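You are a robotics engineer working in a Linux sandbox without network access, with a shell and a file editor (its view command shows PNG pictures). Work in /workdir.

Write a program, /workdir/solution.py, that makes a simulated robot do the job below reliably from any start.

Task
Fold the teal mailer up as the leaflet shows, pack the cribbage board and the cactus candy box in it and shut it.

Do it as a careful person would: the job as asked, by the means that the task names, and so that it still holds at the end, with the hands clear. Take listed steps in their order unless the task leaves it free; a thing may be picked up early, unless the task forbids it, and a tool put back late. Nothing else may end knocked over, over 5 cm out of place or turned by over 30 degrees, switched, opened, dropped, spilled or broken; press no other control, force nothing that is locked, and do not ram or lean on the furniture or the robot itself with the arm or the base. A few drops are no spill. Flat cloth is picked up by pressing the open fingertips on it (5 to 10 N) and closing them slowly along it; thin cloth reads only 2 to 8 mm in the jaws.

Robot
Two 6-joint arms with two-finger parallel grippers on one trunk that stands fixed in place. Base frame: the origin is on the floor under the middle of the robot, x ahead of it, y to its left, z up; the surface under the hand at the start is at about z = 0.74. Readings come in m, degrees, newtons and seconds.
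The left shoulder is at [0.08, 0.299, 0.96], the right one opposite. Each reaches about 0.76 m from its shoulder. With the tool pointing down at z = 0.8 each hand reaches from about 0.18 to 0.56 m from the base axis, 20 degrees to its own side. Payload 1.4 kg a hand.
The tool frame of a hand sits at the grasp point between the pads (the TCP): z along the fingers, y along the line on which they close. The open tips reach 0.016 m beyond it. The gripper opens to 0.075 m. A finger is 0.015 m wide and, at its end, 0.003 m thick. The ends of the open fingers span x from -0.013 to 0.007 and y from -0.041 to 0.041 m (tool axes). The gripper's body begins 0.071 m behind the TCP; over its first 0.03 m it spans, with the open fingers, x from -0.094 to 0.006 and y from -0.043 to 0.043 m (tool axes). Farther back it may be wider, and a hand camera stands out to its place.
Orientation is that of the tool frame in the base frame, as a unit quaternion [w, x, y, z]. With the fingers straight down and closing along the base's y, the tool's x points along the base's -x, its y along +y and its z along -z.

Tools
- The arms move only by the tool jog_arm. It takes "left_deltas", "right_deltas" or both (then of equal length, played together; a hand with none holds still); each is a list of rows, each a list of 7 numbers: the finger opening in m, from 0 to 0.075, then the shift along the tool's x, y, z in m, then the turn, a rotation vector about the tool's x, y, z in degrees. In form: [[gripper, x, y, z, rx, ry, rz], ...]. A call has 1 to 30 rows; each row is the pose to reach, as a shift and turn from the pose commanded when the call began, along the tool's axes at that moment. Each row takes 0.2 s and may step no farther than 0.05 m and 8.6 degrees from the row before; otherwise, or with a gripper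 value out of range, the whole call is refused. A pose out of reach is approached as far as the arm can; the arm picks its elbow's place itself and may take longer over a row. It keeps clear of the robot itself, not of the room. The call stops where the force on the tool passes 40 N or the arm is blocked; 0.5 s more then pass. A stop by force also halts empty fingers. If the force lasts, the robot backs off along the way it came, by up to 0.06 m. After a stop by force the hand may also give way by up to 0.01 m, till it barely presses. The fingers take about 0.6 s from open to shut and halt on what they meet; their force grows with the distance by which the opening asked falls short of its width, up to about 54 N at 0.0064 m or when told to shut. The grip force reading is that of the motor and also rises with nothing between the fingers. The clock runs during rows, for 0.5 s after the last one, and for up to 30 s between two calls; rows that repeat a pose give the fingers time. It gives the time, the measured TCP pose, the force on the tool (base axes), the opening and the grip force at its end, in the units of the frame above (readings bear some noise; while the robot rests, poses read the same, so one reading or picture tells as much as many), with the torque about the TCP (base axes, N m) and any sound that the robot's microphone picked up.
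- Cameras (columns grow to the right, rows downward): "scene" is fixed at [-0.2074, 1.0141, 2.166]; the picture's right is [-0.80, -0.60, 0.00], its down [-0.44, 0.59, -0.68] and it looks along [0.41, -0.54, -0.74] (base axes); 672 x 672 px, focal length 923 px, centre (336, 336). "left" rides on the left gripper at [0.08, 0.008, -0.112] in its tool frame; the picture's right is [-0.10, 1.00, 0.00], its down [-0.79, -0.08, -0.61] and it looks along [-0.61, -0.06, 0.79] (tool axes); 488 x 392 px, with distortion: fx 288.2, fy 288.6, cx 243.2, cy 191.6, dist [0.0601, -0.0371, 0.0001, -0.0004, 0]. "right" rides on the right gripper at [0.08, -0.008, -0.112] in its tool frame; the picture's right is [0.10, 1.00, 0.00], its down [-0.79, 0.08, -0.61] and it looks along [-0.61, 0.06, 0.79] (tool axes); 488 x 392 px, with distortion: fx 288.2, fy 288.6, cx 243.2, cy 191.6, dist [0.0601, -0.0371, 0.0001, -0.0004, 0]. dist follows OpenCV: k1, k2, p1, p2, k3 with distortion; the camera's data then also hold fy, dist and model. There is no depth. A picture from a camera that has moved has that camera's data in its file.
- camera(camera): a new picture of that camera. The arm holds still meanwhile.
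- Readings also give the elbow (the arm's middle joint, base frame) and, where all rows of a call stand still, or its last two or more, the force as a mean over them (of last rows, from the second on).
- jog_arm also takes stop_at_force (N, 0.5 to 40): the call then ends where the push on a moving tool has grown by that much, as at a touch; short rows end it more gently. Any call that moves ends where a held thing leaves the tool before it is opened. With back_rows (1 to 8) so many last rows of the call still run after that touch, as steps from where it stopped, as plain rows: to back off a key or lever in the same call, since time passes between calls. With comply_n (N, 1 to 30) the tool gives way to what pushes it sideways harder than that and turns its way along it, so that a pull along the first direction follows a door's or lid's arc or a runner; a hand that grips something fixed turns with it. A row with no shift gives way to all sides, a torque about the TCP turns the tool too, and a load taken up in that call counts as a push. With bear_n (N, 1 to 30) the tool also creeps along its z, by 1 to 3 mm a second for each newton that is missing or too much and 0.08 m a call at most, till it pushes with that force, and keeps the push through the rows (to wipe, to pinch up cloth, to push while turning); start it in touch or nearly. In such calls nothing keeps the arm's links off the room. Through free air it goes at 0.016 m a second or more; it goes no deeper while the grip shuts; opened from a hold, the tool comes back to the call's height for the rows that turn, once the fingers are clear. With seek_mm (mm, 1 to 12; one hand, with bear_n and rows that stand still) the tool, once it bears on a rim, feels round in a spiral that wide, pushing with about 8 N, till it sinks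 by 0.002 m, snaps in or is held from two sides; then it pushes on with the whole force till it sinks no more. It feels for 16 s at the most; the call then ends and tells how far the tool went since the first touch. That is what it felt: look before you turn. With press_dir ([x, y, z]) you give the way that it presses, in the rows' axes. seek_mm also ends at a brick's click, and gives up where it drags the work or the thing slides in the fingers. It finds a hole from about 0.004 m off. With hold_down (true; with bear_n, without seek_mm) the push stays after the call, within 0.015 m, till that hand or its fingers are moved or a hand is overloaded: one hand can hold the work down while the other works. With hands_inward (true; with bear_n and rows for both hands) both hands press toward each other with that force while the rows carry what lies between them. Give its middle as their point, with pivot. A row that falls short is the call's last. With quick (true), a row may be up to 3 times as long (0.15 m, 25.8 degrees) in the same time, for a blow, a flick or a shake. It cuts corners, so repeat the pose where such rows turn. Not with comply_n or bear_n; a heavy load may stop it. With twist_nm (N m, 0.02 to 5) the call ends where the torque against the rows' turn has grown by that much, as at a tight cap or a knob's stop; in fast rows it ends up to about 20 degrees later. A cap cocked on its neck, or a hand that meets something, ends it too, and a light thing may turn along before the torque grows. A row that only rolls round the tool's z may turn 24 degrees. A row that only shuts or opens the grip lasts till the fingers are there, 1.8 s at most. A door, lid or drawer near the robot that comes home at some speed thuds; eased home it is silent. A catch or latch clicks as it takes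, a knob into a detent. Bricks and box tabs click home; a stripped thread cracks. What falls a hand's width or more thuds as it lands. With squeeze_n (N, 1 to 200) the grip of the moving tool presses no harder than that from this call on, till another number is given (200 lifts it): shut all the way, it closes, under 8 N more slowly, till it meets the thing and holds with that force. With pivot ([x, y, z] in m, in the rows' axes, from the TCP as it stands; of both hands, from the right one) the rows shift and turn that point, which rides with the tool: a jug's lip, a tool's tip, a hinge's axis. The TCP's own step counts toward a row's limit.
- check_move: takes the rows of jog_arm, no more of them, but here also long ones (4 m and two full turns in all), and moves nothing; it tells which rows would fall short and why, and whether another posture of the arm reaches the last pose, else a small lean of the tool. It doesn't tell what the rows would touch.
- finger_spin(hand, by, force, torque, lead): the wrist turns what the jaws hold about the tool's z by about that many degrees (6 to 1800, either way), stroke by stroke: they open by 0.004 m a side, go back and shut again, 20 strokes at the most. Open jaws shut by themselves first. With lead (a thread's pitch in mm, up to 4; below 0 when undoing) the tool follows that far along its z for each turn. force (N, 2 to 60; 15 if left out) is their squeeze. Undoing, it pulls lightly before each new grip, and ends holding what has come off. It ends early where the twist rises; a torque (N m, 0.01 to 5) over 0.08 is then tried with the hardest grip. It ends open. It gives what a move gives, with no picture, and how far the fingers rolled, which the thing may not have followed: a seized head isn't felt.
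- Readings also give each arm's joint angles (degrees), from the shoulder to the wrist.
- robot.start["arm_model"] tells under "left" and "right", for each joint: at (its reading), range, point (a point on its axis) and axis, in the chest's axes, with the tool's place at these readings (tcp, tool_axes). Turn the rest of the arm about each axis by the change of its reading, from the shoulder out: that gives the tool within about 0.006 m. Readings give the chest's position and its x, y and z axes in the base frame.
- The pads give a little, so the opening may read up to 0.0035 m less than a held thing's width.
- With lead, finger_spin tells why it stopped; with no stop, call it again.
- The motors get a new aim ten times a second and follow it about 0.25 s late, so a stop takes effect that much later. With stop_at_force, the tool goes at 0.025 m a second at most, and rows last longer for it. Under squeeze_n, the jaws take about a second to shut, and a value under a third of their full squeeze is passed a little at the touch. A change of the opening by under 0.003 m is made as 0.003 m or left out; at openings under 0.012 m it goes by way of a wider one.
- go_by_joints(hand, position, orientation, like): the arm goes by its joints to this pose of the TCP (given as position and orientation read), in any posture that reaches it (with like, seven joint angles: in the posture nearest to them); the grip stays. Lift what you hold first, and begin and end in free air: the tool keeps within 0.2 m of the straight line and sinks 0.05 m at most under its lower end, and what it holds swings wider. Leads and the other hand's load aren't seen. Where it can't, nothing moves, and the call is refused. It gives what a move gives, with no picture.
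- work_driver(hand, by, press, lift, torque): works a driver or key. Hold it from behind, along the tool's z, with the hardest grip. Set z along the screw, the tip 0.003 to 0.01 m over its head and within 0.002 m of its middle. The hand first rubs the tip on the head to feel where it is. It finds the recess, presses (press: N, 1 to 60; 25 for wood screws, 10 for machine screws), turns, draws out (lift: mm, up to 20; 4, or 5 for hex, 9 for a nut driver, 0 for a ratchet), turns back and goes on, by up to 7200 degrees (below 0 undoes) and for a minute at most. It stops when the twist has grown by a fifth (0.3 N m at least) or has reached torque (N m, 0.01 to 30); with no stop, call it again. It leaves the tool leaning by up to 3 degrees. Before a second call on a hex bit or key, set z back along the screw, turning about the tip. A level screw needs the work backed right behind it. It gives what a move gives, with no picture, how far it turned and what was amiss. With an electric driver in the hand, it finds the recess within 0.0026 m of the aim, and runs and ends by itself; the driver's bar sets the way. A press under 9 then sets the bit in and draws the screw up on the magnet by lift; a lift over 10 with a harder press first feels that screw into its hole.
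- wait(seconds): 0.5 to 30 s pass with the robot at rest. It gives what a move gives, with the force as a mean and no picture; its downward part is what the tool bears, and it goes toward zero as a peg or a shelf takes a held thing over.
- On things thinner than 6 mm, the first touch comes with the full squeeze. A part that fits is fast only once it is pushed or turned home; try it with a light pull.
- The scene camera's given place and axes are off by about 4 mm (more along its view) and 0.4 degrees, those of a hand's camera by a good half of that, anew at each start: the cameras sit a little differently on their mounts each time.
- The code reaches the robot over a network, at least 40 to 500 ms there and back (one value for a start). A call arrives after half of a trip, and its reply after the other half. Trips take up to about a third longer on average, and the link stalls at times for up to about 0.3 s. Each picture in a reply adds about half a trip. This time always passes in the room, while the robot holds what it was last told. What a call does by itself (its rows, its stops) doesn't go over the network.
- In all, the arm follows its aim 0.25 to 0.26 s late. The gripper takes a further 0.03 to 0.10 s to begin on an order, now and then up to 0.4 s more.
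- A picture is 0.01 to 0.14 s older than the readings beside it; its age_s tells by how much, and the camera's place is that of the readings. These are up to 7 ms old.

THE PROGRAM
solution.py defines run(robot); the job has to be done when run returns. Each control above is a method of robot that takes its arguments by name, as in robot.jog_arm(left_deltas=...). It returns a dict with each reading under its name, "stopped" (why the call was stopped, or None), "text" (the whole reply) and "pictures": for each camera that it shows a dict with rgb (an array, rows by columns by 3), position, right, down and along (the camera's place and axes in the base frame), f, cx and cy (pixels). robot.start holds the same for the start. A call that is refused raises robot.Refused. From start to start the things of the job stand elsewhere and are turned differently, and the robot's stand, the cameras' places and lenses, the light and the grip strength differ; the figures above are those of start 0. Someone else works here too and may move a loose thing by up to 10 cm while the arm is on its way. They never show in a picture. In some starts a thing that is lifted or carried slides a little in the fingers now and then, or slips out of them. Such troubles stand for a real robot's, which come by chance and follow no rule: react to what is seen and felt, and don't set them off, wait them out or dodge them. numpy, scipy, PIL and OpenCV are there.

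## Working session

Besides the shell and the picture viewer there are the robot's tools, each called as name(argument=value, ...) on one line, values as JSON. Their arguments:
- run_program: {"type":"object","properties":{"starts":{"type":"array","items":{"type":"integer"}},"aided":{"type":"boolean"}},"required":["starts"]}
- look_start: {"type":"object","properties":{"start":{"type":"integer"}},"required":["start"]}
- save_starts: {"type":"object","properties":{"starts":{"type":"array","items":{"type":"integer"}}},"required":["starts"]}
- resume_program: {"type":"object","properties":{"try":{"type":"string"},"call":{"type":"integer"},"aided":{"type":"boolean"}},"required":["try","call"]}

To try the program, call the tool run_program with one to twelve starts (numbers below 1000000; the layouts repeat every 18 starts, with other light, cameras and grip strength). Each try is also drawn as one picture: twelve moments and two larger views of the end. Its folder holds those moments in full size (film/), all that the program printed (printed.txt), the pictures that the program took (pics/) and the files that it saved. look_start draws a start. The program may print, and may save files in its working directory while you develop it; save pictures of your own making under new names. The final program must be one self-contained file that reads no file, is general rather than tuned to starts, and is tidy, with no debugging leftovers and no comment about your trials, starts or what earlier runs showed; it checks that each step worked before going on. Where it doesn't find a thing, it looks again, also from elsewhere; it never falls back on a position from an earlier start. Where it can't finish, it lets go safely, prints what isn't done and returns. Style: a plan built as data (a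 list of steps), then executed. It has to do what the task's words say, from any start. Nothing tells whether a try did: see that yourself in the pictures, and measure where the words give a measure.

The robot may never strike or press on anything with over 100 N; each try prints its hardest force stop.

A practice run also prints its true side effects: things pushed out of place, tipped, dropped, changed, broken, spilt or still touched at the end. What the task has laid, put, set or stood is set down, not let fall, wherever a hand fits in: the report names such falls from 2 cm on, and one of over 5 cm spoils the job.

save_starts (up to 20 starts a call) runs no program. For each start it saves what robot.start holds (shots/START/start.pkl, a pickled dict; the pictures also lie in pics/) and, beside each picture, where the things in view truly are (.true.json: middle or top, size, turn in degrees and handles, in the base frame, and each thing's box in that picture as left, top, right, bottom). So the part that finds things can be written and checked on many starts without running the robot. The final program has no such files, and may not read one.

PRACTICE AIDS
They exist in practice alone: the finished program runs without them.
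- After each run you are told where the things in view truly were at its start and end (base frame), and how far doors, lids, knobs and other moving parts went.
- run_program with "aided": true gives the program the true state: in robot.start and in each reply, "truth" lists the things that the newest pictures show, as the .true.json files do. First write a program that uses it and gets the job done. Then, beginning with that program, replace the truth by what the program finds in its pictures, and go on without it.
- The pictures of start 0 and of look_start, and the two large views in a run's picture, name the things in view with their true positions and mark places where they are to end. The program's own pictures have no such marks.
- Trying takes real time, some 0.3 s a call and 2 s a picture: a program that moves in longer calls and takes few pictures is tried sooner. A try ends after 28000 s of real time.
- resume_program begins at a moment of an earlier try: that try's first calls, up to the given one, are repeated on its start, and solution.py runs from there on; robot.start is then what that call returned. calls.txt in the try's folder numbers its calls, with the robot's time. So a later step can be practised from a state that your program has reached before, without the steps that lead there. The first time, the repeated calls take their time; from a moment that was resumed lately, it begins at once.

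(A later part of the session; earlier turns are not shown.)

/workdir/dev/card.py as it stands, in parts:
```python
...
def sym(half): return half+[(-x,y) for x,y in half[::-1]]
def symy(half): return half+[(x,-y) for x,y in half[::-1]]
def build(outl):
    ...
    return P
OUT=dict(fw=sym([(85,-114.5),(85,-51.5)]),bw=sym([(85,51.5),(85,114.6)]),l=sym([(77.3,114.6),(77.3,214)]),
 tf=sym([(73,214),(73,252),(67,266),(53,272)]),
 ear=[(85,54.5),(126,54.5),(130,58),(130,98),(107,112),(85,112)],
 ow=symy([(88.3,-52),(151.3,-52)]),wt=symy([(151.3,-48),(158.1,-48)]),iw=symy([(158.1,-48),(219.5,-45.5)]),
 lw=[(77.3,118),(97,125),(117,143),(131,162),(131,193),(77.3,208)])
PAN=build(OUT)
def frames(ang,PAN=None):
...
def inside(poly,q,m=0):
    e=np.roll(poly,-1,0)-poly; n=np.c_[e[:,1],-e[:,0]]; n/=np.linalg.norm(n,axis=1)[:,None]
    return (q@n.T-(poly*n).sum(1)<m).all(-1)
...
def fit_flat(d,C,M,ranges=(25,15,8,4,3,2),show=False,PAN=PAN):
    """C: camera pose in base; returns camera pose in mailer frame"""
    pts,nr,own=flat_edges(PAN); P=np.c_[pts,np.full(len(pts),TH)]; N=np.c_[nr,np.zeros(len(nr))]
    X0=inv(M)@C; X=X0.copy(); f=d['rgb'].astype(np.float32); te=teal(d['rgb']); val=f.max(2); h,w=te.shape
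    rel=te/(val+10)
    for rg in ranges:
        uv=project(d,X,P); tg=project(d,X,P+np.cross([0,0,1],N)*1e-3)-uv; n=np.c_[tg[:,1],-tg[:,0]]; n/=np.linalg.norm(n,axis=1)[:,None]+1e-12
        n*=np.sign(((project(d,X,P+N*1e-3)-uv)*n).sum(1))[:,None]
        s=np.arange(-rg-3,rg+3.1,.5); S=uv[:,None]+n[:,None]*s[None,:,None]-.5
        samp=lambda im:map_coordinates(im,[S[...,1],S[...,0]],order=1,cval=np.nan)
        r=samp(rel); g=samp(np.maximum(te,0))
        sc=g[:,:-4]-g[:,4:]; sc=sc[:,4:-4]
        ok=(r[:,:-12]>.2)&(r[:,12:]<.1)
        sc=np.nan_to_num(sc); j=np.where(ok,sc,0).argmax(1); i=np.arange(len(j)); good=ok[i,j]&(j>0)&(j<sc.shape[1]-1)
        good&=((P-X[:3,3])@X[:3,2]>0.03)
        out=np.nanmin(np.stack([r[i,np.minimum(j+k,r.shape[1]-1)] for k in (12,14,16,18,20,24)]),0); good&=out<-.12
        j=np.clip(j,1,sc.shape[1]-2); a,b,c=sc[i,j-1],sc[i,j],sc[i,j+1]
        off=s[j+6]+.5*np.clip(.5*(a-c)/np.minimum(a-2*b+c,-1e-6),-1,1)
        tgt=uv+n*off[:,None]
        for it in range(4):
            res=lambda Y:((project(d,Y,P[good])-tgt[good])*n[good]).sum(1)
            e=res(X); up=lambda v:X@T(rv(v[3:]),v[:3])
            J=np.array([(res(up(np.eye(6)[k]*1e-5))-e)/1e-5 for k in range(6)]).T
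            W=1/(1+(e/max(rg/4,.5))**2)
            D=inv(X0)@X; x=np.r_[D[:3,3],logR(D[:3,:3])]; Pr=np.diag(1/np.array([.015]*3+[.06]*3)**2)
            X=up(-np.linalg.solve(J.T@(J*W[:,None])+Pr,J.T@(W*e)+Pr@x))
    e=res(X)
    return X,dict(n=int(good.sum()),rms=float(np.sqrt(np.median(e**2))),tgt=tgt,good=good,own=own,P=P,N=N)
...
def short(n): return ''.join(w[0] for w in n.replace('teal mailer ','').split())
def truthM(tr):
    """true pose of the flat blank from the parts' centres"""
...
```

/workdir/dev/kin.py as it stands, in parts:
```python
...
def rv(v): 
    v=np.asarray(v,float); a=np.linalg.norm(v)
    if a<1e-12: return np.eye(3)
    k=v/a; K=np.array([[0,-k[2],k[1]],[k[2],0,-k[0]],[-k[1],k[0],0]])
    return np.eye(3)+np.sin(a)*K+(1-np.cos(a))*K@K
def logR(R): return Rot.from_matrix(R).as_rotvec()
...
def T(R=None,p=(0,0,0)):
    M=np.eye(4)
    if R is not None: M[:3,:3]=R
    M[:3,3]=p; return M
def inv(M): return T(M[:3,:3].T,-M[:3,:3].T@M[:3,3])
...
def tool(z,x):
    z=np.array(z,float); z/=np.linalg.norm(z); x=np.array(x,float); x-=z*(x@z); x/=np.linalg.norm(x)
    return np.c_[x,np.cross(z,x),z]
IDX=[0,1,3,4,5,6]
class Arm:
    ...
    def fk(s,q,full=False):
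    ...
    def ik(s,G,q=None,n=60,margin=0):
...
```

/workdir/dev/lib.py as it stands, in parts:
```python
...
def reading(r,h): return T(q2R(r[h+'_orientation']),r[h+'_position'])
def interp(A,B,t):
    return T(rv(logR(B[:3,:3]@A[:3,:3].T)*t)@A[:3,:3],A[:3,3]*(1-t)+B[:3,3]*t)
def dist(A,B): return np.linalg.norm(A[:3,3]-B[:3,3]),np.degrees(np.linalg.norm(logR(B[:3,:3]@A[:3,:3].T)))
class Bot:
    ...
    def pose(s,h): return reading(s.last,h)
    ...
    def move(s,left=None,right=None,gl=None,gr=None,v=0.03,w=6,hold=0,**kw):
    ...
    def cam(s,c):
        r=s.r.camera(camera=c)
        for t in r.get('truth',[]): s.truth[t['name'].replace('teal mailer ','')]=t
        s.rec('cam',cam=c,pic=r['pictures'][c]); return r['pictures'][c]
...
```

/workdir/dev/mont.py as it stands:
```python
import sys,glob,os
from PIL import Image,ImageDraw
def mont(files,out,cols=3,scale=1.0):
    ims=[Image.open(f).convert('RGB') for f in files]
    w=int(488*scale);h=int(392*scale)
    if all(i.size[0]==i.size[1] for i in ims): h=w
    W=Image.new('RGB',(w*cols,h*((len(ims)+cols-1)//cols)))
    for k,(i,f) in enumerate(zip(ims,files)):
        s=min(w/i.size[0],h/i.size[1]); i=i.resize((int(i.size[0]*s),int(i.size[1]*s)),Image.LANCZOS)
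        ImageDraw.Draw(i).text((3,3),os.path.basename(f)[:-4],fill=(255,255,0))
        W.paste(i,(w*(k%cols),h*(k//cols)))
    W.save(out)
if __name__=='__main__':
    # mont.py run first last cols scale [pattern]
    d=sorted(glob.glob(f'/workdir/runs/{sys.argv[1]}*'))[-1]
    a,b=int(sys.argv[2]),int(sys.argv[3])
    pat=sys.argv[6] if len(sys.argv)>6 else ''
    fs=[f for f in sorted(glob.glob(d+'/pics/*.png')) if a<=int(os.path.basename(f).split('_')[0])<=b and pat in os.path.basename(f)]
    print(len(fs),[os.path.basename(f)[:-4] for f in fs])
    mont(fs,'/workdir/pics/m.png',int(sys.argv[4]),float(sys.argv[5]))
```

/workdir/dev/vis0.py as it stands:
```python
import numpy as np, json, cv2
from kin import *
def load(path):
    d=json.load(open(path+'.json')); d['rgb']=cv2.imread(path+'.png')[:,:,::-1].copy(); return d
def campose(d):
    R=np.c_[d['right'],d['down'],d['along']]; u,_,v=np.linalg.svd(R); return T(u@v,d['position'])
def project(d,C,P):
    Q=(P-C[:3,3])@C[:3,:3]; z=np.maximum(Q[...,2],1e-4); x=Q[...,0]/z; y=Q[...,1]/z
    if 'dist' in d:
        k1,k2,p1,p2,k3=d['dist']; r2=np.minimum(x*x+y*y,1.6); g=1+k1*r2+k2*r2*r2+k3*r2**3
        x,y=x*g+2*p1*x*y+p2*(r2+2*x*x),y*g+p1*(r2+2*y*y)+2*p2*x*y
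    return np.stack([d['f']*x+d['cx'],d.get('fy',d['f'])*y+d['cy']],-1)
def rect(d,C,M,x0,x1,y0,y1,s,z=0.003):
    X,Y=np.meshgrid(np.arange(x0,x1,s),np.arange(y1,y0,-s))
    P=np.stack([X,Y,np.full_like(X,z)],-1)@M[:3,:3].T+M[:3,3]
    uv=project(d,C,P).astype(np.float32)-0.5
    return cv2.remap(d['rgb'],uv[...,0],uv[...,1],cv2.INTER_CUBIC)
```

```bash
cd /workdir; python3 - <<'E'
s=open('dev/card.py').read()
a=s.index('OUT=dict(');b=s.index('PAN=build(OUT)')
s=s[:a]+'''OUT=dict(fw=sym([(85.5,-114.6),(85.5,-51.5)]),bw=sym([(85.5,51.5),(85.5,114.6)]),l=sym([(78.1,114.6),(78.1,214.2)]),
 tf=sym([(72.6,214),(72.5,252),(66.4,265.4),(53,271.6)]),
 ear=[(85,55),(128,55),(132.4,58.5),(132.4,96.8),(107,111.4),(85,112.4)],
 ow=symy([(88.3,-53.3),(152.3,-53.1)]),wt=symy([(151.3,-48.8),(158.1,-48.8)]),iw=symy([(158.1,-48.8),(219.5,-45.9)]),
 lw=[(77.3,115.6),(97.9,123.3),(118.5,141.5),(131.2,159.8),(131,189.4),(77.3,208.2)])
'''+s[b:]
s=s.replace("tgt=uv+n*off[:,None]","tgt=uv+n*(off[:,None]+.3)")
open('dev/card.py','w').write(s)
E
cat > /tmp/t.py <<'E'
import sys,glob; sys.path.insert(0,'/workdir/dev')
from lib import *
from card import *
import warnings; warnings.simplefilter('ignore')
np.set_printoptions(precision=2,suppress=True,linewidth=220,formatter={'float':lambda v:'%5.1f'%v})
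L=pickle.load(open(glob.glob('/workdir/runs/006*')[0]+'/log.pkl','rb'))
M=truthM(L[0]['r']['truth'])
A={h:Arm(pickle.load(open('/workdir/shots/0/start.pkl','rb')),h) for h in H}
out=[];pq={};lastd={}
for e in L:
    if e['kind']!='cam':
        for h in H:
            q=np.radians(np.array(e['r'][h+'_joint angles'])[IDX])
            if h in pq: 
                d=q-pq[h]; lastd[h]=np.where(abs(d)>.003,d,lastd.get(h,d))
            pq[h]=q
        continue
    h=e['cam'];d=e['pic']; C=campose(d)
    X,i=fit_flat(d,C,M); R=reading(e['r'],h); mount=inv(R)@C
    Tt=M@X@inv(mount); q=np.radians(np.array(e['r'][h+'_joint angles'])[IDX])
    qr,_=A[h].ik(R,q); qt,_=A[h].ik(Tt,q); _,J,_=A[h].fk(qr,True); tau=J.T@np.r_[e['r'][h+'_wrist_force'],e['r'][h+'_torque']]
    out.append((h,qr,Tt,R,lastd[h],tau,i['n']))
    print(h[0],'%3d %.2f'%(i['n'],i['rms']),'tip',((Tt-R)@[0,0,.016,1])[:3]*1000,'dq',np.degrees(qt-qr),'q',np.degrees(qr).round().astype(int),''.join('+' if v>0 else '-' for v in lastd[h]),'tz %.0f'%((Tt@[0,0,.016,1])[2]*1000-740))
pickle.dump(out,open('/tmp/cal.pkl','wb'))
E
python3 /tmp/t.py | awk 'NR%3!=0 || NR>60 || (NR>26 && NR<33)'
```

```text
l 116 0.16 tip [ -3.3   2.9  -2.1] dq [ -1.0  -6.2  12.4  -9.4  -2.3   2.7] q [ 25  64  42  74  82 -97] ++-+-- tz 62
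l 191 0.13 tip [ -7.0  -0.1  -3.9] dq [ -0.7 -10.4  20.8 -13.7  -2.3   2.5] q [ 20  70  28  87  75 -63] -+-+-+ tz 75
l 149 0.13 tip [ -2.8  -2.5   1.5] dq [ -0.8  -3.6   6.0  -5.4  -2.5   2.5] q [ 15  40  72  52  87 -19] -+-++- tz 125
l 138 0.12 tip [ -2.7  -1.7   1.2] dq [ -0.9  -3.6   6.0  -5.4  -2.5   2.4] q [ 15  41  73  51  87 -19] --+-+- tz 115
l 149 0.14 tip [ -2.7  -1.7   4.7] dq [ -0.7  -3.3   5.6  -5.3  -2.3   2.6] q [24 39 81 46 70 21] ++-+-+ tz 114
l 170 0.11 tip [ -3.6  -3.5   1.9] dq [ -0.6  -3.5   5.1  -4.8  -2.3   2.7] q [ 19  28  82  62  73 -43] --+++- tz 171
l 177 0.12 tip [ -3.7  -0.1  -3.2] dq [ -0.8  -4.0   7.6  -6.5  -2.6   2.6] q [ 35  47  58  65  89 -65] +-+-++ tz 133
l  93 0.10 tip [ -2.6  -2.6   4.0] dq [ -0.5  -2.7   3.4  -3.5  -2.0   2.5] q [ 25  22  90  65  60 -84] --+--- tz 176
l 158 0.11 tip [ -4.3   0.4  -3.7] dq [ -0.8  -5.2   9.6  -7.6  -2.5   2.9] q [ 34  48  50  83  88 -89] ++-++- tz 164
l 185 0.11 tip [ -0.4  -0.9   4.0] dq [ -1.1  -2.9   4.9  -4.7  -2.7   2.0] q [ 4 39 79 56 65  5] --+--+ tz 129
l 227 0.14 tip [ -0.3  -1.6  -2.9] dq [ -1.2  -4.2   6.9  -6.2  -2.4   2.4] q [12 39 66 83 79 -8] ++-++- tz 169
l 159 0.11 tip [ -0.4  -1.7  -1.0] dq [ -1.2  -3.4   5.7  -5.5  -2.5   2.4] q [15 41 78 64 83 16] +++-++ tz 101
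l 160 0.15 tip [ -0.7  -2.8   1.5] dq [ -1.1  -2.7   4.5  -4.6  -2.7   2.2] q [ 9 36 92 45 82  2] --+-++ tz 71
l 162 0.14 tip [ -0.8  -2.5   1.7] dq [ -1.1  -2.8   4.5  -4.6  -2.7   2.2] q [ 9 35 94 44 82  2] --+-++ tz 74
l 150 0.15 tip [ -4.7  -2.9  -1.1] dq [ -0.6  -3.2   5.8  -5.6  -2.2   2.9] q [32 39 85 52 82 -7] ++--++ tz 78
l 196 0.15 tip [ -1.8   0.2   3.0] dq [ -1.0  -3.4   5.6  -5.2  -2.6   2.3] q [ 11  37  69  63  69 -86] ---+-- tz 168
l 204 0.12 tip [ -3.1   1.5  -0.5] dq [ -1.3  -2.9   4.7  -5.0  -2.8   2.3] q [ 20  31  99  42  90 -88] +-+-+- tz 79
l  94 0.10 tip [ -4.4   0.4   1.9] dq [ -0.7  -2.6   4.3  -4.5  -2.2   2.5] q [ 34  29 106  28  83 -74] +-+--+ tz 68
l 142 0.14 tip [ -3.2  -2.8   2.3] dq [ -0.7  -3.6   6.0  -5.5  -2.3   2.5] q [ 18  40  73  52  78 -18] -+-+-+ tz 122
l  97 0.15 tip [ -3.4  -0.2   0.9] dq [ -0.9  -3.0   5.7  -5.9  -2.4   2.4] q [ 17  46  88  46  68 -91] -++--- tz 16
l  92 0.14 tip [ -3.2  -0.2   1.7] dq [ -0.9  -2.9   5.5  -5.8  -2.4   2.5] q [ 17  47  89  44  68 -91] -++--- tz 3
l  91 0.14 tip [ -3.2   0.6   1.6] dq [ -1.0  -3.0   5.7  -5.9  -2.4   2.4] q [ 17  47  90  43  68 -91] +++--- tz 3
l  91 0.11 tip [ -3.2   0.4   1.4] dq [ -1.0  -2.9   5.6  -5.8  -2.4   2.4] q [ 17  47  90  43  68 -91] +++--- tz 3
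l  88 0.12 tip [ -3.3   0.1   0.6] dq [ -1.0  -2.8   5.5  -5.9  -2.4   2.4] q [ 17  47  90  44  68 -91] +-++-- tz 3
r 172 0.13 tip [  6.4 -13.2  -5.0] dq [ -2.0   2.9  -4.6   5.8  -1.8  -6.3] q [26 42 99 17 63 12] +-+--- tz 24
r 131 0.12 tip [  8.1  -7.4  -2.1] dq [ -1.8   3.7  -5.7   5.1  -1.5  -5.6] q [ 37  48  74  66  87 -41] ++-++- tz 66
r 280 0.12 tip [  4.2  -9.1  -4.7] dq [ -2.0   3.1  -2.8   3.5  -2.0  -6.3] q [ 27   1 117  37  74  -7] +-+--+ tz 168
r 146 0.11 tip [  4.7 -14.1  -2.9] dq [ -1.9   3.9  -6.5   6.3  -1.6  -6.0] q [30 54 68 49 82 12] ++-+++ tz 36
r 213 0.13 tip [  2.0  -8.0  -1.2] dq [ -1.3   3.2  -4.5   5.0  -1.6  -5.6] q [14 31 92 48 64 19] -+-+-- tz 132
r 165 0.11 tip [  6.0 -12.1  -6.5] dq [ -1.7   6.9 -12.1   8.9  -1.9  -5.8] q [ 34  57  42  64  82 -26] ++-++- tz 119
r 218 0.10 tip [  7.5 -16.0  -5.4] dq [ -2.0   4.6  -7.3   6.1  -1.6  -6.3] q [ 51  55  41  76 103  14] +--+++ tz 144
r 154 0.12 tip [  6.0 -16.9  -8.2] dq [ -2.0   2.5  -2.9   4.0  -1.9  -6.7] q [50 43 84 35 99 16] --+--+ tz 50
r 110 0.12 tip [  7.5 -14.5  -4.2] dq [ -1.9   5.2  -8.7   6.8  -1.3  -5.9] q [40 66 44 69 79  0] ++-+++ tz 47
r  89 0.10 tip [  7.3 -15.4  -3.8] dq [ -2.0   5.3  -8.8   7.2  -1.4  -6.1] q [40 66 47 67 80  1] +-+-++ tz 33
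r 116 0.13 tip [  7.5  -9.6  -3.9] dq [ -1.7   7.2 -12.7   6.5  -1.4  -5.4] q [ 38  61  38  81  72 -36] ++-++- tz 110
r 132 0.14 tip [  4.7  -7.8  -4.6] dq [ -2.1   2.6  -3.1   4.7  -2.1  -6.6] q [ 38  19 129  14  72 -46] --+-+- tz 38
r 114 0.11 tip [  7.0 -11.2  -4.7] dq [ -1.8   4.4  -6.8   6.2  -1.4  -5.7] q [ 39  56  54  66  71 -34] +-+--+ tz 78
r  85 0.13 tip [  0.9  -8.8   0.5] dq [ -1.4   2.9  -4.4   4.8  -1.4  -5.8] q [16 44 90 49 70 37] --+--+ tz 45
r 103 0.14 tip [ -3.4 -13.2  -3.5] dq [ -1.7   2.2  -3.0   4.1  -1.6  -6.1] q [ 32  37  93  42 104  67] -+-+++ tz 57
r 222 0.10 tip [  5.3 -14.7  -4.8] dq [ -1.9   3.7  -5.4   5.5  -1.5  -6.0] q [35 43 67 57 85 12] ++-+-- tz 123
r 180 0.12 tip [ -2.7  -9.5  -2.8] dq [ -1.5   2.6  -2.8   3.7  -1.5  -6.0] q [22 17 98 55 83 53] --+--+ tz 167
r 153 0.11 tip [  6.5  -9.4  -5.9] dq [ -2.2   2.7  -3.1   4.2  -2.1  -6.3] q [ 40  18 113  27  81 -43] +++--- tz 96
r 160 0.14 tip [  5.5  -9.2  -3.1] dq [ -1.9   2.3  -3.8   5.3  -2.0  -6.3] q [ 34  35 111  16  77 -35] -++--+ tz 6
r 159 0.15 tip [  5.8  -9.3  -2.1] dq [ -1.9   2.1  -3.9   5.5  -2.0  -6.3] q [ 34  36 111  15  77 -35] -++--+ tz 6
r 160 0.15 tip [  5.9  -9.3  -3.1] dq [ -1.9   2.3  -3.9   5.4  -2.0  -6.3] q [ 34  36 111  16  77 -35] -++--+ tz 6
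r 161 0.14 tip [  5.5  -9.4  -5.0] dq [ -1.9   2.6  -3.8   5.1  -2.0  -6.3] q [ 34  35 111  16  77 -35] --++-+ tz 6
```

```bash
cd /workdir; cat > /tmp/t2.py <<'E'
import sys,glob; sys.path.insert(0,'/workdir/dev')
from lib import *
from scipy.optimize import least_squares
np.set_printoptions(precision=2,suppress=True,linewidth=220)
A={h:Arm(pickle.load(open('/workdir/shots/0/start.pkl','rb')),h) for h in H}
D=pickle.load(open('/tmp/cal.pkl','rb'))
tip=T(None,[0,0,.016])
for h in H:
    d=[x for x in D if x[0]==h]; a=A[h]
    def grav(q):
        M,J,P=a.fk(q,True); tau=np.zeros(6)
        for m,c,k in((1.4,(P[1]+P[2])/2,2),(1.0,(P[2]+P[3])/2,3),(.45,P[4],4),(.4,P[5],5),(.7,(M@[-.04,0,-.1,1])[:3],6)):
            tau[:k]+=(np.cross(J[3:].T,c-P)@[0,0,-9.81*m])[:k]
        return tau
    for name,use in dict(tool=[1],jo=[0],jo_tool=[0,1],jo_tool_back=[0,1,2],jo_tool_grav=[0,1,3],all=[0,1,2,3],base_tool=[1,4]).items():
        def res(x):
            X=np.zeros((5,6)); X[use]=x.reshape(-1,6); o=[]
            for _,q,Tt,R,ld,tau,n in d:
                P=T(rv(X[4,3:]),X[4,:3])@R@inv(a.fk(q))@a.fk(q+X[0]+X[2]*np.sign(ld)+X[3]*grav(q))@T(rv(X[1,3:]),X[1,:3])
                E=inv(P@tip)@Tt@tip; o+=[*(P[:3,:3]@E[:3,3]*1000),*(np.degrees(logR(E[:3,:3]))*3)]
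            return np.r_[o,x*20]
        s=least_squares(res,np.zeros(6*len(use))); r=res(s.x)[:6*len(d)].reshape(-1,6)
        print(h,name,'rms',r.std(0)/[1,1,1,3,3,3])
        X=np.zeros((5,6)); X[use]=s.x.reshape(-1,6)
        if name in('jo_tool','all'):
            print('    dq',np.degrees(X[0]),'tool',X[1,:3]*1000,np.degrees(X[1,3:]),'back',np.degrees(X[2]),'grav',np.degrees(X[3]))
E
python3 /tmp/t2.py
```

```text
left tool rms [1.47 1.34 2.26 2.42 0.57 0.62]
left jo rms [3.14 1.35 2.44 0.28 0.3  0.21]
left jo_tool rms [2.59 1.47 2.29 0.38 0.41 0.25]
    dq [-1.07 -2.35  3.68 -3.56 -2.58  1.05] tool [ 0.87 -2.5   1.73] [-0.48 -0.24 -1.04] back [0. 0. 0. 0. 0. 0.] grav [0. 0. 0. 0. 0. 0.]
left jo_tool_back rms [2.45 1.33 2.04 0.37 0.43 0.23]
left jo_tool_grav rms [2.29 1.34 1.22 0.44 0.32 0.21]
left all rms [2.29 1.28 1.21 0.44 0.34 0.19]
    dq [-1.19 -6.22  4.55 -3.52 -2.83  1.04] tool [ 0.58 -1.8   6.55] [-0.27 -0.13 -1.03] back [-0.03  0.02  0.    0.06 -0.02 -0.02] grav [ 0.    0.28 -0.09  0.66  2.45  0.95]
left base_tool rms [2.14 2.24 3.34 0.81 0.41 0.33]
right tool rms [4.42 2.34 3.25 1.57 1.13 0.66]
right jo rms [2.21 2.19 2.44 0.38 0.41 0.26]
right jo_tool rms [1.7  2.08 2.21 0.4  0.41 0.27]
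    dq [-1.59  2.09 -2.2   3.24 -1.67 -2.85] tool [-2.54 -4.42 -1.2 ] [-0.09  0.43 -2.84] back [0. 0. 0. 0. 0. 0.] grav [0. 0. 0. 0. 0. 0.]
right jo_tool_back rms [1.49 1.96 2.2  0.34 0.44 0.23]
right jo_tool_grav rms [1.36 1.86 1.98 0.36 0.44 0.29]
right all rms [1.15 1.83 1.96 0.34 0.45 0.24]
    dq [-1.49  3.13 -3.86  2.96 -1.4  -2.83] tool [-2.13 -4.3  -3.15] [-0.06  0.31 -2.82] back [-0.12 -0.02  0.05  0.01 -0.05 -0.06] grav [ 0.   -0.05  0.24  0.67 -2.27 -1.42]
right base_tool rms [3.11 2.37 2.79 0.61 0.7  0.42]
```

```bash
cd /workdir; cat > /tmp/t2.py <<'E'
import sys,glob; sys.path.insert(0,'/workdir/dev')
from lib import *
from scipy.optimize import least_squares
np.set_printoptions(precision=2,suppress=True,linewidth=220)
A={h:Arm(pickle.load(open('/workdir/shots/0/start.pkl','rb')),h) for h in H}
D=pickle.load(open('/tmp/cal.pkl','rb'))
tip=T(None,[0,0,.016])
for h in H:
    d=[x for x in D if x[0]==h]; a=A[h]
    def grav(q):
        M,J,P=a.fk(q,True); tau=np.zeros(6)
        for m,c,k in((1.4,(P[1]+P[2])/2,2),(1.0,(P[2]+P[3])/2,3),(.45,P[4],4),(.4,P[5],5),(.7,(M@[-.04,0,-.1,1])[:3],6)):
            tau[:k]+=(np.cross(J[3:].T,c-P)@[0,0,-9.81*m])[:k]
        return tau
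    G=[grav(x[1]) for x in d]
    for use in ['jt','jtb','jb','jtbs','jtbg','jtbk','jtbl','jtbgk','jtbgkl','jtbskl']:
        def res(x):
            X={k:np.zeros(6) for k in 'jtbsgkl'}; X.update(zip(use,x.reshape(-1,6))); o=[]
            for (_,q,Tt,R,ld,tau,n),g in zip(d,G):
                F,J,Pt=a.fk(q+X['j']+X['k']*np.sign(ld)+X['g']*g*.3+X['s']*(q-np.radians([25,40,75,50,80,0])),True)
                F[:3,3]+=X['l'][0]*(Pt[2]-Pt[1])+X['l'][1]*(Pt[3]-Pt[2])+X['l'][2]*(Pt[4]-Pt[3])
                P=T(rv(X['b'][3:]),X['b'][:3])@R@inv(a.fk(q))@F@T(rv(X['t'][3:]),X['t'][:3])
                E=inv(P@tip)@Tt@tip; o+=[*(P[:3,:3]@E[:3,3]*1000),*(np.degrees(logR(E[:3,:3]))*3)]
            return np.r_[o,x*10]
        s=least_squares(res,np.zeros(6*len(use)),method='lm'); r=res(s.x)[:6*len(d)].reshape(-1,6)
        print(h,use,'rms',r.std(0)/[1,1,1,3,3,3])
        if use in('jtb','jtbgkl'):
            for k,v in zip(use,s.x.reshape(-1,6)): print('      ',k,np.r_[v[:3]*1000,np.degrees(v[3:])] if k in'tb' else np.degrees(v))
E
python3 /tmp/t2.py
```

```text
left jt rms [2.6  1.47 2.3  0.37 0.41 0.25]
left jtb rms [1.27 1.1  1.04 0.15 0.25 0.2 ]
       j [-0.42  1.79  0.26 -3.42 -2.83  1.4 ]
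       t [ 1.11 -1.36  2.52 -0.2  -0.   -1.4 ]
       b [15.83  4.23  3.39 -0.22 -1.64  0.16]
left jb rms [1.34 1.29 1.04 0.17 0.27 0.19]
left jtbs rms [1.18 0.9  0.98 0.16 0.18 0.16]
left jtbg rms [1.25 0.99 0.99 0.16 0.19 0.19]
left jtbk rms [1.2  0.8  1.02 0.13 0.22 0.13]
left jtbl rms [1.15 0.92 1.   0.13 0.23 0.18]
left jtbgk rms [1.16 0.68 0.98 0.15 0.17 0.11]
left jtbgkl rms [1.08 0.62 0.94 0.15 0.15 0.12]
       j [-0.32  2.05 -0.36 -3.51 -2.85  1.43]
       t [ 0.86 -0.85  4.81 -0.14  0.03 -1.43]
       b [ 8.29  6.46  3.08 -0.08 -1.04  0.2 ]
       g [ 0.   -0.04 -0.21  1.77  2.79  0.03]
       k [-0.12 -0.    0.06  0.01 -0.06 -0.01]
       l [-0.2  -0.65 -3.2   0.    0.    0.  ]
left jtbskl rms [1.09 0.62 0.93 0.15 0.18 0.11]
right jt rms [1.7  2.09 2.21 0.4  0.4  0.27]
right jtb rms [1.38 0.99 1.88 0.19 0.36 0.21]
       j [-0.69  1.86 -0.83  3.54 -2.28 -2.57]
       t [-2.01 -4.68 -2.83  0.17 -0.26 -2.56]
       b [27.59 -1.45 -4.55 -0.12 -1.   -0.24]
right jb rms [1.63 1.43 2.04 0.23 0.38 0.22]
right jtbs rms [1.42 0.87 1.52 0.17 0.33 0.2 ]
right jtbg rms [1.36 0.88 1.67 0.15 0.32 0.19]
right jtbk rms [1.33 0.72 1.84 0.17 0.36 0.14]
right jtbl rms [1.28 0.78 1.44 0.17 0.35 0.21]
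right jtbgk rms [1.24 0.7  1.67 0.12 0.31 0.13]
right jtbgkl rms [1.06 0.71 1.43 0.12 0.33 0.15]
       j [-0.43  0.26 -0.19  3.71 -2.31 -2.37]
       t [-2.78 -4.59 -3.79  0.29 -0.13 -2.35]
       b [ 21.88  -7.76 -13.48  -0.56  -0.27  -0.1 ]
       g [ 0.    0.12 -0.61  2.13 -0.25 -0.47]
       k [-0.12  0.    0.06  0.08 -0.03 -0.03]
       l [-0.19 -1.32 -1.53  0.    0.    0.  ]
right jtbskl rms [1.16 0.69 1.43 0.14 0.34 0.14]
```

```bash
cd /workdir
cat > dev/bot2.py <<'E'
from lib import *
from card import *
import warnings; warnings.simplefilter('ignore')
TIP=T(None,[0,0,.016])
KJ=np.array([80,80,80,5,5,5.]); DB=np.radians([.2,.6,.6,.5,.5,.4])
def se3(v): return T(rv(v[3:]),v[:3])
def dlog(A,B):
    D=inv(A)@B; return np.r_[D[:3,3],logR(D[:3,:3])]
class Cal:
    def __init__(s,arm):
        s.a=arm; s.x=np.zeros(18); d=np.radians
        s.sig=np.r_[d([1.5,2,2,3,3,3]),[.003]*3,d([.4,.4,1]),[.015]*3,d([.3,.7,.3])]; s.obs=[]; s.loc=np.zeros(6)
    def true(s,q,x=None,loc=True):
        x=s.x if x is None else x
        F=s.a.fk(q+x[:6]); F[:3,3]-=s.a.pt[0]; F=se3(x[12:])@F; F[:3,3]+=s.a.pt[0]
        F=F@se3(x[6:12])@TIP
        return F@se3(s.loc) if loc else F
    def add(s,q,G,Hs):
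        C=np.linalg.inv(Hs)+np.diag([.001**2]*3+[np.radians(.2)**2]*3); s.obs.append((q,G,np.linalg.cholesky(np.linalg.inv(C)).T))
        res=lambda x:np.concatenate([W@dlog(s.true(q,x,False),G) for q,G,W in s.obs[-25:]]+[x/s.sig])
        for it in range(2):
            e=res(s.x); J=np.array([(res(s.x+v)-e)/1e-6 for v in np.eye(18)*1e-6]).T
            s.x=s.x-np.linalg.lstsq(J,e,rcond=None)[0]
        r=dlog(s.true(q,None,False),G); P=np.diag([.001**2]*3+[np.radians(.2)**2]*3)
        s.loc=P@np.linalg.solve(C,r)
    def ik(s,G,q):
        for i in range(4):
            q,e=s.a.ik(s.a.fk(q)@inv(s.true(q))@G,q)
        return q,e
class Bot2(Bot):
    def __init__(s,robot):
        super().__init__(robot); s.cal={h:Cal(s.arm[h]) for h in H}
        s.qd={h:s.qr(h) for h in H}; s.des={h:s.tip(h) for h in H}; s.dirn={h:np.zeros(6) for h in H}; s.F={h:np.zeros(3) for h in H}
        s.M=truthM(robot.start['truth']); s.dz={h:0. for h in H}; s.ang={}
    def qr(s,h): return s.arm[h].ik(s.pose(h),s.q(h))[0]
    def tip(s,h): return s.cal[h].true(s.qr(h))
    def P(s,p,z,x): return s.M@T(tool(z,x),np.array(p,float)/1000)
    def look(s,h):
        d=s.cam(h); mount=inv(s.pose(h)@TIP)@campose(d); G0=s.tip(h)
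        X,i=fit_flat(d,G0@mount,s.M); G=s.M@X@inv(mount)
        Hs=np.diag(1/np.array([.0005]*3+[.003]*3)**2)*min(1,i['n']/120)**2
        print('   look',h,i['n'],round(i['rms'],2),((G-G0)[:3,3]*1000).round(1))
        if i['n']>40: s.cal[h].add(s.qr(h),G,Hs)
        s.des[h]=s.tip(h); s.qd[h]=s.qr(h)
    def go(s,left=None,right=None,gl=None,gr=None,Fl=None,Fr=None,v=.03,w=6,hold=1,ff=1.,**kw):
        way={h:([p] if isinstance(p,np.ndarray) else list(p)) for h,p in (('left',left),('right',right)) if p is not None}
        Fn={}
        for h,F in(('left',Fl),('right',Fr)):
            if F is not None: way.setdefault(h,[s.des[h]]); Fn[h]=s.M[:3,:3]@np.array(F,float)
        if not way: return s.move(gl=gl,gr=gr,hold=hold)
        n=max(len(p) for p in way.values())
        for h in way: way[h]=[s.des[h]]+way[h]+[way[h][-1]]*(n-len(way[h]))
        rows={h:[] for h in way}
        for i in range(n):
            k=max(1,int(np.ceil(max(max(d[0]/v,d[1]/w) for d in (dist(way[h][i],way[h][i+1]) for h in way))-1e-6)))
            for h in way: rows[h]+=[interp(way[h][i],way[h][i+1],(j+1)/k) for j in range(k)]
        out={}
        for h in way:
            q=s.qd[h]; o=[]; F1=Fn.get(h,s.F[h])
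            for j,G in enumerate(rows[h]):
                qn,e=s.cal[h].ik(G,q); dq=qn-q; q=qn
                if e>1e-3: print('   IK fails',h,e,np.degrees(q).round())
                s.dirn[h]=np.clip(s.dirn[h]+dq/np.radians(.15),-1,1)
                Mq,J,_=s.arm[h].fk(q,True); r=Mq[:3,2]*.016; Jt=J[:3]+np.cross(J[3:].T,r).T
                F=s.F[h]+(F1-s.F[h])*min(1,(j+1)/min(3,len(rows[h])))
                o.append(s.arm[h].fk(q+ff*DB*s.dirn[h]+Jt.T@F/KJ))
            s.qd[h]=q; s.des[h]=rows[h][-1]; s.F[h]=F1; out[h]=o
        return s.move(**out,gl=gl,gr=gr,v=.048,w=8.4,hold=hold,**kw)
    def show(s,tag,hs=H):
        Mi=inv(s.M); o=tag
        for h in hs:
            p=(Mi@s.tip(h))[:3,3]*1000; d=(Mi@s.des[h])[:3,3]*1000
            o+=f" | {h[0]} {p.round(1)} e{(p-d).round(1)} F{(Mi[:3,:3]@s.last[h+'_wrist_force']).round(1)}"
        T_={short(t['name']):t for t in s.last.get('truth',[])}; s.ang.update({n:t['now'] for n,t in T_.items() if 'now' in t})
        m=T_.get('tm')
        if m: o+=f" | M {(Mi@[*m['centre'],1])[:2].__mul__(1000).round()} {(m['yaw']-np.degrees(np.arctan2(s.M[1,0],s.M[0,0]))+180)%360-180:.0f} t{m['tilt']}"
        o+=' '+' '.join(f"{n}={t['now']:.0f}" for n,t in sorted(T_.items()) if abs(t.get('now',0))>.7)
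        print(o.replace('[ ','[').replace('  ',' ').replace('  ',' '))
E
cat > solution.py <<'E'
import sys; sys.path.insert(0,'/workdir/dev')
from bot2 import *
def run(robot):
    b=Bot2(robot); P=b.P
    zr=(-.5,0,-1);xr=(1,0,0)
    zl=(0.3,0.45,-1);xl=(-1,0,0)
    b.go(left=P((-100,-60,150),(0,0,-1),(0,-1,0)),right=P((100,-60,150),(0,0,-1),(0,-1,0)),gl=0,gr=0); b.look('left'); b.look('right')
    b.go(left=P((-40,-125,80),zl,xl),right=P((60,20,80),zr,xr)); b.look('left'); b.look('right'); b.show('a')
    b.go(left=P((-40,-122,15),zl,xl),right=P((60,20,15),zr,xr)); b.show('b'); b.look('left')
    b.go(right=P((60,20,3),zr,xr)); b.go(Fr=(0,0,-10),hold=2); b.show('hold',['right'])
    for z in (8,4,2,0,-2):
        b.go(left=P((-40,-122,z),zl,xl),hold=2); b.show('z%d'%z,['left'])
    b.go(left=P((-40,-122,1),zl,xl))
    b.go(left=P((-40,-117,1),zl,xl)); b.show('in',['left'])
    b.go(Fl=(0,3,0),hold=2); b.show('push',['left'])
    b.cam('left')
    for a in (3,6,10,15,20):
        r=65.5; b.go(left=P((-40,-51.5-r*np.cos(np.radians(a)),1+r*np.sin(np.radians(a))),zl,xl)); b.show('a%d'%a,['left'])
    b.cam('left')
    for y,z in ((-95,22),(-75,35),(-56,40),(-85,30),(-40,40),(-75,40),(-25,35),(-70,40),(-10,25),(-70,45)):
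        b.go(left=P((-40,y,z),zl,xl),Fl=(0,0,0),v=.01,hold=2); b.show('y%d z%d'%(y,z),['left'])
        if z in(22,35): b.cam('left')
    b.r.wait(seconds=10); b.go(gl=0); b.show('end')
E
```

```text
(no output)
```

run_program(starts=[11], aided=true)

```text
start 11: the program ran to its end; ended at 61 s after 40 calls; force stops 0; side effects: prize box is still touched; picture: runs/007_start11/film.png
truly, at the start (base frame, m): teal mailer middle [0.408, 0.015, 0.741], turned -99.0 degrees; cribbage board middle [0.529, 0.264, 0.748], turned 51.0 degrees; teal mailer inside top [0.412, 0.014, 0.743], turned -99.0 degrees; cactus candy box middle [0.23, -0.163, 0.749], turned 91.0 degrees; teal mailer right front ear middle [0.31, -0.079, 0.741], turned to -0.0 degrees (shut 90.0, open 0.0); teal mailer right outer wall middle [0.389, -0.104, 0.741], turned to -0.0 degrees (shut 90.0, open 0.0); teal mailer right wall top middle [0.383, -0.138, 0.741], turned to -0.0 degrees (shut 90.0, open 0.0); teal mailer right inner wall middle [0.378, -0.172, 0.741], turned to -0.0 degrees (shut 90.0, open 0.0); teal mailer front wall middle [0.326, 0.028, 0.741], turned to 0.0 degrees (shut 90.0, open 0.0); teal mailer right back ear middle [0.471, -0.104, 0.741], turned to 0.0 degrees (shut 90.0, open 0.0); teal mailer back wall middle [0.49, 0.001, 0.741], turned to -0.0 degrees (shut 90.0, open 0.0); teal mailer left front ear middle [0.344, 0.134, 0.741], turned to -0.0 degrees (shut 90.0, open 0.0); teal mailer right lid wing middle [0.554, -0.11, 0.741], turned to 0.0 degrees (shut 90.0, open 0.0); teal mailer left outer wall middle [0.427, 0.133, 0.741], turned to -0.0 degrees (shut 90.0, open 0.0); teal mailer lid middle [0.57, -0.011, 0.741], turned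 to -0.0 degrees (shut 90.0, open 0.0); teal mailer left back ear middle [0.505, 0.108, 0.741], turned to 0.0 degrees (shut 90.0, open 0.0)
truly, at the end (base frame, m): teal mailer middle [0.408, 0.015, 0.741], turned -99.0 degrees; cribbage board middle [0.529, 0.264, 0.748], turned 51.0 degrees; teal mailer inside top [0.412, 0.014, 0.743], turned -99.0 degrees; cactus candy box middle [0.23, -0.163, 0.749], turned 91.0 degrees; teal mailer right outer wall middle [0.389, -0.104, 0.741], turned to 0.0 degrees (shut 90.0, open 0.0); teal mailer front wall middle [0.326, 0.028, 0.742], turned to 0.0 degrees (shut 90.0, open 0.0); teal mailer right back ear middle [0.471, -0.105, 0.742], turned to 0.0 degrees (shut 90.0, open 0.0); teal mailer left front ear middle [0.344, 0.134, 0.742], turned to -0.0 degrees (shut 90.0, open 0.0); teal mailer back wall middle [0.49, 0.001, 0.741], turned to 0.0 degrees (shut 90.0, open 0.0); teal mailer right wall top middle [0.383, -0.138, 0.742], turned to -0.0 degrees (shut 90.0, open 0.0); teal mailer right front ear middle [0.31, -0.079, 0.742], turned to 0.0 degrees (shut 90.0, open 0.0); teal mailer left outer wall middle [0.427, 0.133, 0.742], turned to 0.0 degrees (shut 90.0, open 0.0); teal mailer right inner wall middle [0.378, -0.172, 0.742], turned to -0.0 degrees (shut 90.0, open 0.0); teal mailer left wall top middle [0.432, 0.167, 0.742], turned to -0.0 degrees (shut 90.0, open 0.0); teal mailer right lid wing middle [0.554, -0.11, 0.741], turned to 0.0 degrees (shut 90.0, open 0.0); teal mailer lid middle [0.57, -0.011, 0.742], turned to -0.0 degrees (shut 90.0, open 0.0)
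truly, parts that move: teal mailer right front ear turns from 90 (shut) to 0 (open) degrees: -0 at the start, -0 to -0 on the way, 0 at the end; teal mailer right outer wall turns from 90 (shut) to 0 (open) degrees: -0 at the start, -0 to -0 on the way, 0 at the end; teal mailer right wall top turns from 90 (shut) to 0 (open) degrees: -0 at the start, -0 to -0 on the way, -0 at the end; teal mailer right inner wall turns from 90 (shut) to 0 (open) degrees: -0 at the start, -0 to -0 on the way, -0 at the end; teal mailer front wall turns from 90 (shut) to 0 (open) degrees: 0 at the start, 0 to 0 on the way, 0 at the end; teal mailer right back ear turns from 90 (shut) to 0 (open) degrees: 0 at the start, 0 to 0 on the way, 0 at the end; teal mailer back wall turns from 90 (shut) to 0 (open) degrees: -0 at the start, -0 to -0 on the way, 0 at the end; teal mailer left front ear turns from 90 (shut) to 0 (open) degrees: -0 at the start, -0 to -0 on the way, -0 at the end
   look left 235 0.12 [-4.3 -6.1  3.2]
   look right 217 0.12 [-2.2 -0.7  2. ]
   look left 146 0.12 [1.  3.1 2.5]
   look right 162 0.13 [ 1.6 -5.1 -2.7]
a | l [-43.2 -125.8 82.1] e[0. 0. 0.] F[2. 0.5 1. ] | r [63.9 22.6 79. ] e[0. 0. 0.] F[0.4 -0.7 0.8] | M [-0. 0.] 0 t0 
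b | l [-40.6 -122.2 14.7] e[-0.6 -0.2 -0.3] F[-0.8 -0.5 0.8] | r [61.7 18.2 14. ] e[1.7 -1.8 -1. ] F[0.6 -0.1 0.5] | M [-0. 0.] 0 t0 
   look left 97 0.15 [-0.9 -1.6  0.7]
hold | r [65.2 17.9 4.3] e[5.2 -2.1 1.3] F[0.4 -0.2 15.2] | M [-0. 0.] 0 t0 
z8 | l [-40.4 -122.9 7.8] e[-0.4 -0.9 -0.2] F[-0.7 0.9 1.1] | M [-0. 0.] 0 t0 
z4 | l [-40.8 -123.3 4.9] e[-0.8 -1.3 0.9] F[-0.4 -2.3 6. ] | M [-0. 0.] 0 t0 
z2 | l [-41. -123.1 4.7] e[-1. -1.1 2.7] F[-0.7 -4.6 9.5] | M [-0. 0.] 0 t0 
z0 | l [-41.2 -123.  4.8] e[-1.2 -1. 4.8] F[-0.8 -6.2 11.6] | M [-0. 0.] 0 t0 
z-2 | l [-41.2 -123.  4.7] e[-1.2 -1. 6.7] F[-2.2 -6.7 13. ] | M [-0. 0.] 0 t0 
in | l [-40.5 -123.1 4.5] e[-0.5 -6.1 3.5] F[-1.3 -6.8 11.4] | M [-0. 0.] 0 t0 
push | l [-31.4 -91.8 21.4] e[8.6 25.2 20.4] F[-1.5 -0.6 0.3] | M [-0. 0.] 0 t0 
a3 | l [-28.9 -88.6 25.8] e[11.1 28.3 21.3] F[-0.2 -0.3 -0.3] | M [-0. 0.] 0 t0 
a6 | l [-28.5 -86.5 30. ] e[11.5 30.1 22.1] F[0.7 -1.1 0.1] | M [-0. 0.] 0 t0 
a10 | l [-28.2 -86.1 34.1] e[11.8 29.9 21.7] F[0.1 0.1 -1.7] | M [-0. 0.] 0 t0 
a15 | l [-28.4 -84.2 39.9] e[11.6 30.6 21.9] F[0.1 0.7 -1. ] | M [-0. 0.] 0 t0 
a20 | l [-29.4 -82.1 44.6] e[10.6 31. 21.2] F[0.3 -0.6 0. ] | M [-0. 0.] 0 t0 
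y-95 z22 | l [-38.5 -96.1 22.1] e[1.5 -1.1 0.1] F[-0.8 0.4 0.3] | M [-0. 0.] 0 t0 
y-75 z35 | l [-38.4 -77. 34.4] e[1.6 -2. -0.6] F[-0.5 -0.2 0.2] | M [-0. 0.] 0 t0 
y-56 z40 | l [-38.4 -57.2 40.1] e[1.6 -1.2 0.1] F[-0. -0.5 -0.2] | M [-0. 0.] 0 t0 
y-85 z30 | l [-41.1 -87.1 29. ] e[-1.1 -2.1 -1. ] F[0.3 1.6 -0.5] | M [-0. 0.] 0 t0 
y-40 z40 | l [-39.2 -40.7 39.8] e[0.8 -0.7 -0.2] F[-0.1 -1.2 -0.3] | M [-0. 0.] 0 t0 
y-75 z40 | l [-40.7 -76.2 38.1] e[-0.7 -1.2 -1.9] F[0.6 0.5 0. ] | M [-0. 0.] 0 t0 
y-25 z35 | l [-38.6 -25.5 35.3] e[1.4 -0.5 0.3] F[-0.6 -1. -0.4] | M [-0. 0.] 0 t0 
y-70 z40 | l [-41.1 -70.8 38.3] e[-1.1 -0.8 -1.7] F[-0.1 0.9 0.1] | M [-0. 0.] 0 t0 
y-10 z25 | l [-39.4 -16.3 24.6] e[0.6 -6.3 -0.4] F[-1.1 -3.8 1.9] | M [-0. 0.] 0 t0 
y-70 z45 | l [-40.6 -69. 44.8] e[-0.6 1. -0.2] F[0.5 0.8 -0.1] | M [-0. 0.] 0 t0 
end | l [-40.7 -69.7 44.9] e[-0.7 0.3 -0.1] F[0.5 1.5 -0.4] | r [65.5 18.4 4.5] e[5.5 -1.6 1.5] F[0.2 0.7 12.9] | M [-0. 0.] 0 t0
```

```bash
cd /workdir; head -24 runs/007*/printed.txt | cut -c1-220
```

```text
   look left 235 0.12 [-4.3 -6.1  3.2]
   look right 217 0.12 [-2.2 -0.7  2. ]
   look left 146 0.12 [1.  3.1 2.5]
   look right 162 0.13 [ 1.6 -5.1 -2.7]
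a | l [-43.2 -125.8 82.1] e[0. 0. 0.] F[2. 0.5 1. ] | r [63.9 22.6 79. ] e[0. 0. 0.] F[0.4 -0.7 0.8] | M [-0. 0.] 0 t0 
b | l [-40.6 -122.2 14.7] e[-0.6 -0.2 -0.3] F[-0.8 -0.5 0.8] | r [61.7 18.2 14. ] e[1.7 -1.8 -1. ] F[0.6 -0.1 0.5] | M [-0. 0.] 0 t0 
   look left 97 0.15 [-0.9 -1.6  0.7]
hold | r [65.2 17.9 4.3] e[5.2 -2.1 1.3] F[0.4 -0.2 15.2] | M [-0. 0.] 0 t0 
z8 | l [-40.4 -122.9 7.8] e[-0.4 -0.9 -0.2] F[-0.7 0.9 1.1] | M [-0. 0.] 0 t0 
z4 | l [-40.8 -123.3 4.9] e[-0.8 -1.3 0.9] F[-0.4 -2.3 6. ] | M [-0. 0.] 0 t0 
z2 | l [-41. -123.1 4.7] e[-1. -1.1 2.7] F[-0.7 -4.6 9.5] | M [-0. 0.] 0 t0 
z0 | l [-41.2 -123.  4.8] e[-1.2 -1. 4.8] F[-0.8 -6.2 11.6] | M [-0. 0.] 0 t0 
z-2 | l [-41.2 -123.  4.7] e[-1.2 -1. 6.7] F[-2.2 -6.7 13. ] | M [-0. 0.] 0 t0 
in | l [-40.5 -123.1 4.5] e[-0.5 -6.1 3.5] F[-1.3 -6.8 11.4] | M [-0. 0.] 0 t0 
push | l [-31.4 -91.8 21.4] e[8.6 25.2 20.4] F[-1.5 -0.6 0.3] | M [-0. 0.] 0 t0 
a3 | l [-28.9 -88.6 25.8] e[11.1 28.3 21.3] F[-0.2 -0.3 -0.3] | M [-0. 0.] 0 t0 
a6 | l [-28.5 -86.5 30. ] e[11.5 30.1 22.1] F[0.7 -1.1 0.1] | M [-0. 0.] 0 t0 
a10 | l [-28.2 -86.1 34.1] e[11.8 29.9 21.7] F[0.1 0.1 -1.7] | M [-0. 0.] 0 t0 
a15 | l [-28.4 -84.2 39.9] e[11.6 30.6 21.9] F[0.1 0.7 -1. ] | M [-0. 0.] 0 t0 
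a20 | l [-29.4 -82.1 44.6] e[10.6 31. 21.2] F[0.3 -0.6 0. ] | M [-0. 0.] 0 t0 
y-95 z22 | l [-38.5 -96.1 22.1] e[1.5 -1.1 0.1] F[-0.8 0.4 0.3] | M [-0. 0.] 0 t0 
y-75 z35 | l [-38.4 -77. 34.4] e[1.6 -2. -0.6] F[-0.5 -0.2 0.2] | M [-0. 0.] 0 t0 
y-56 z40 | l [-38.4 -57.2 40.1] e[1.6 -1.2 0.1] F[-0. -0.5 -0.2] | M [-0. 0.] 0 t0 
y-85 z30 | l [-41.1 -87.1 29. ] e[-1.1 -2.1 -1. ] F[0.3 1.6 -0.5] | M [-0. 0.] 0 t0 
```

```bash
cd /workdir; cat > solution.py <<'E'
import sys; sys.path.insert(0,'/workdir/dev')
from bot2 import *
def run(robot):
    b=Bot2(robot); P=b.P
    zr=(-.5,0,-1);xr=(1,0,0)
    zl=(1,0,-.7);xl=(0,-1,0)
    b.go(left=P((-100,-60,150),(0,0,-1),(0,-1,0)),right=P((100,-60,150),(0,0,-1),(0,-1,0)),gl=0,gr=0); b.look('left'); b.look('right')
    b.go(left=P((-140,-78,80),zl,xl),right=P((40,-20,80),zr,xr)); b.look('left'); b.look('right')
    b.go(left=P((-142,-78,15),zl,xl),right=P((40,-20,15),zr,xr)); b.look('left')
    b.go(right=P((40,-20,3),zr,xr)); b.go(Fr=(0,0,-10),hold=2); b.show('hold',['right'])
    for z in (6,3,0,-3):
        b.go(left=P((-142,-78,z),zl,xl),hold=2); b.show('z%d'%z,['left'])
    for x in (-136,-132,-128,-124):
        b.go(left=P((x,-78,-2),zl,xl),v=.004,hold=2); b.show('x%d'%x,['left'])
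    b.cam('left')
    for z in (2,6,10,14,18,22,26):
        b.go(left=P((-124,-78,z),zl,xl)); b.show('z%d'%z,['left'])
        if z in(10,26): b.cam('left')
    for x,z in ((-110,20),(-90,28),(-120,25),(-75,28),(-110,28),(-60,25),(-110,28),(-50,15),(-110,35)):
        b.go(left=P((x,-78,z),zl,xl),v=.01,hold=2); b.show('x%d z%d'%(x,z),['left'])
        if x in(-90,-60,-50): b.cam('left')
    b.r.wait(seconds=10); b.go(gl=0); b.show('end')
E
```

```text
(no output)
```

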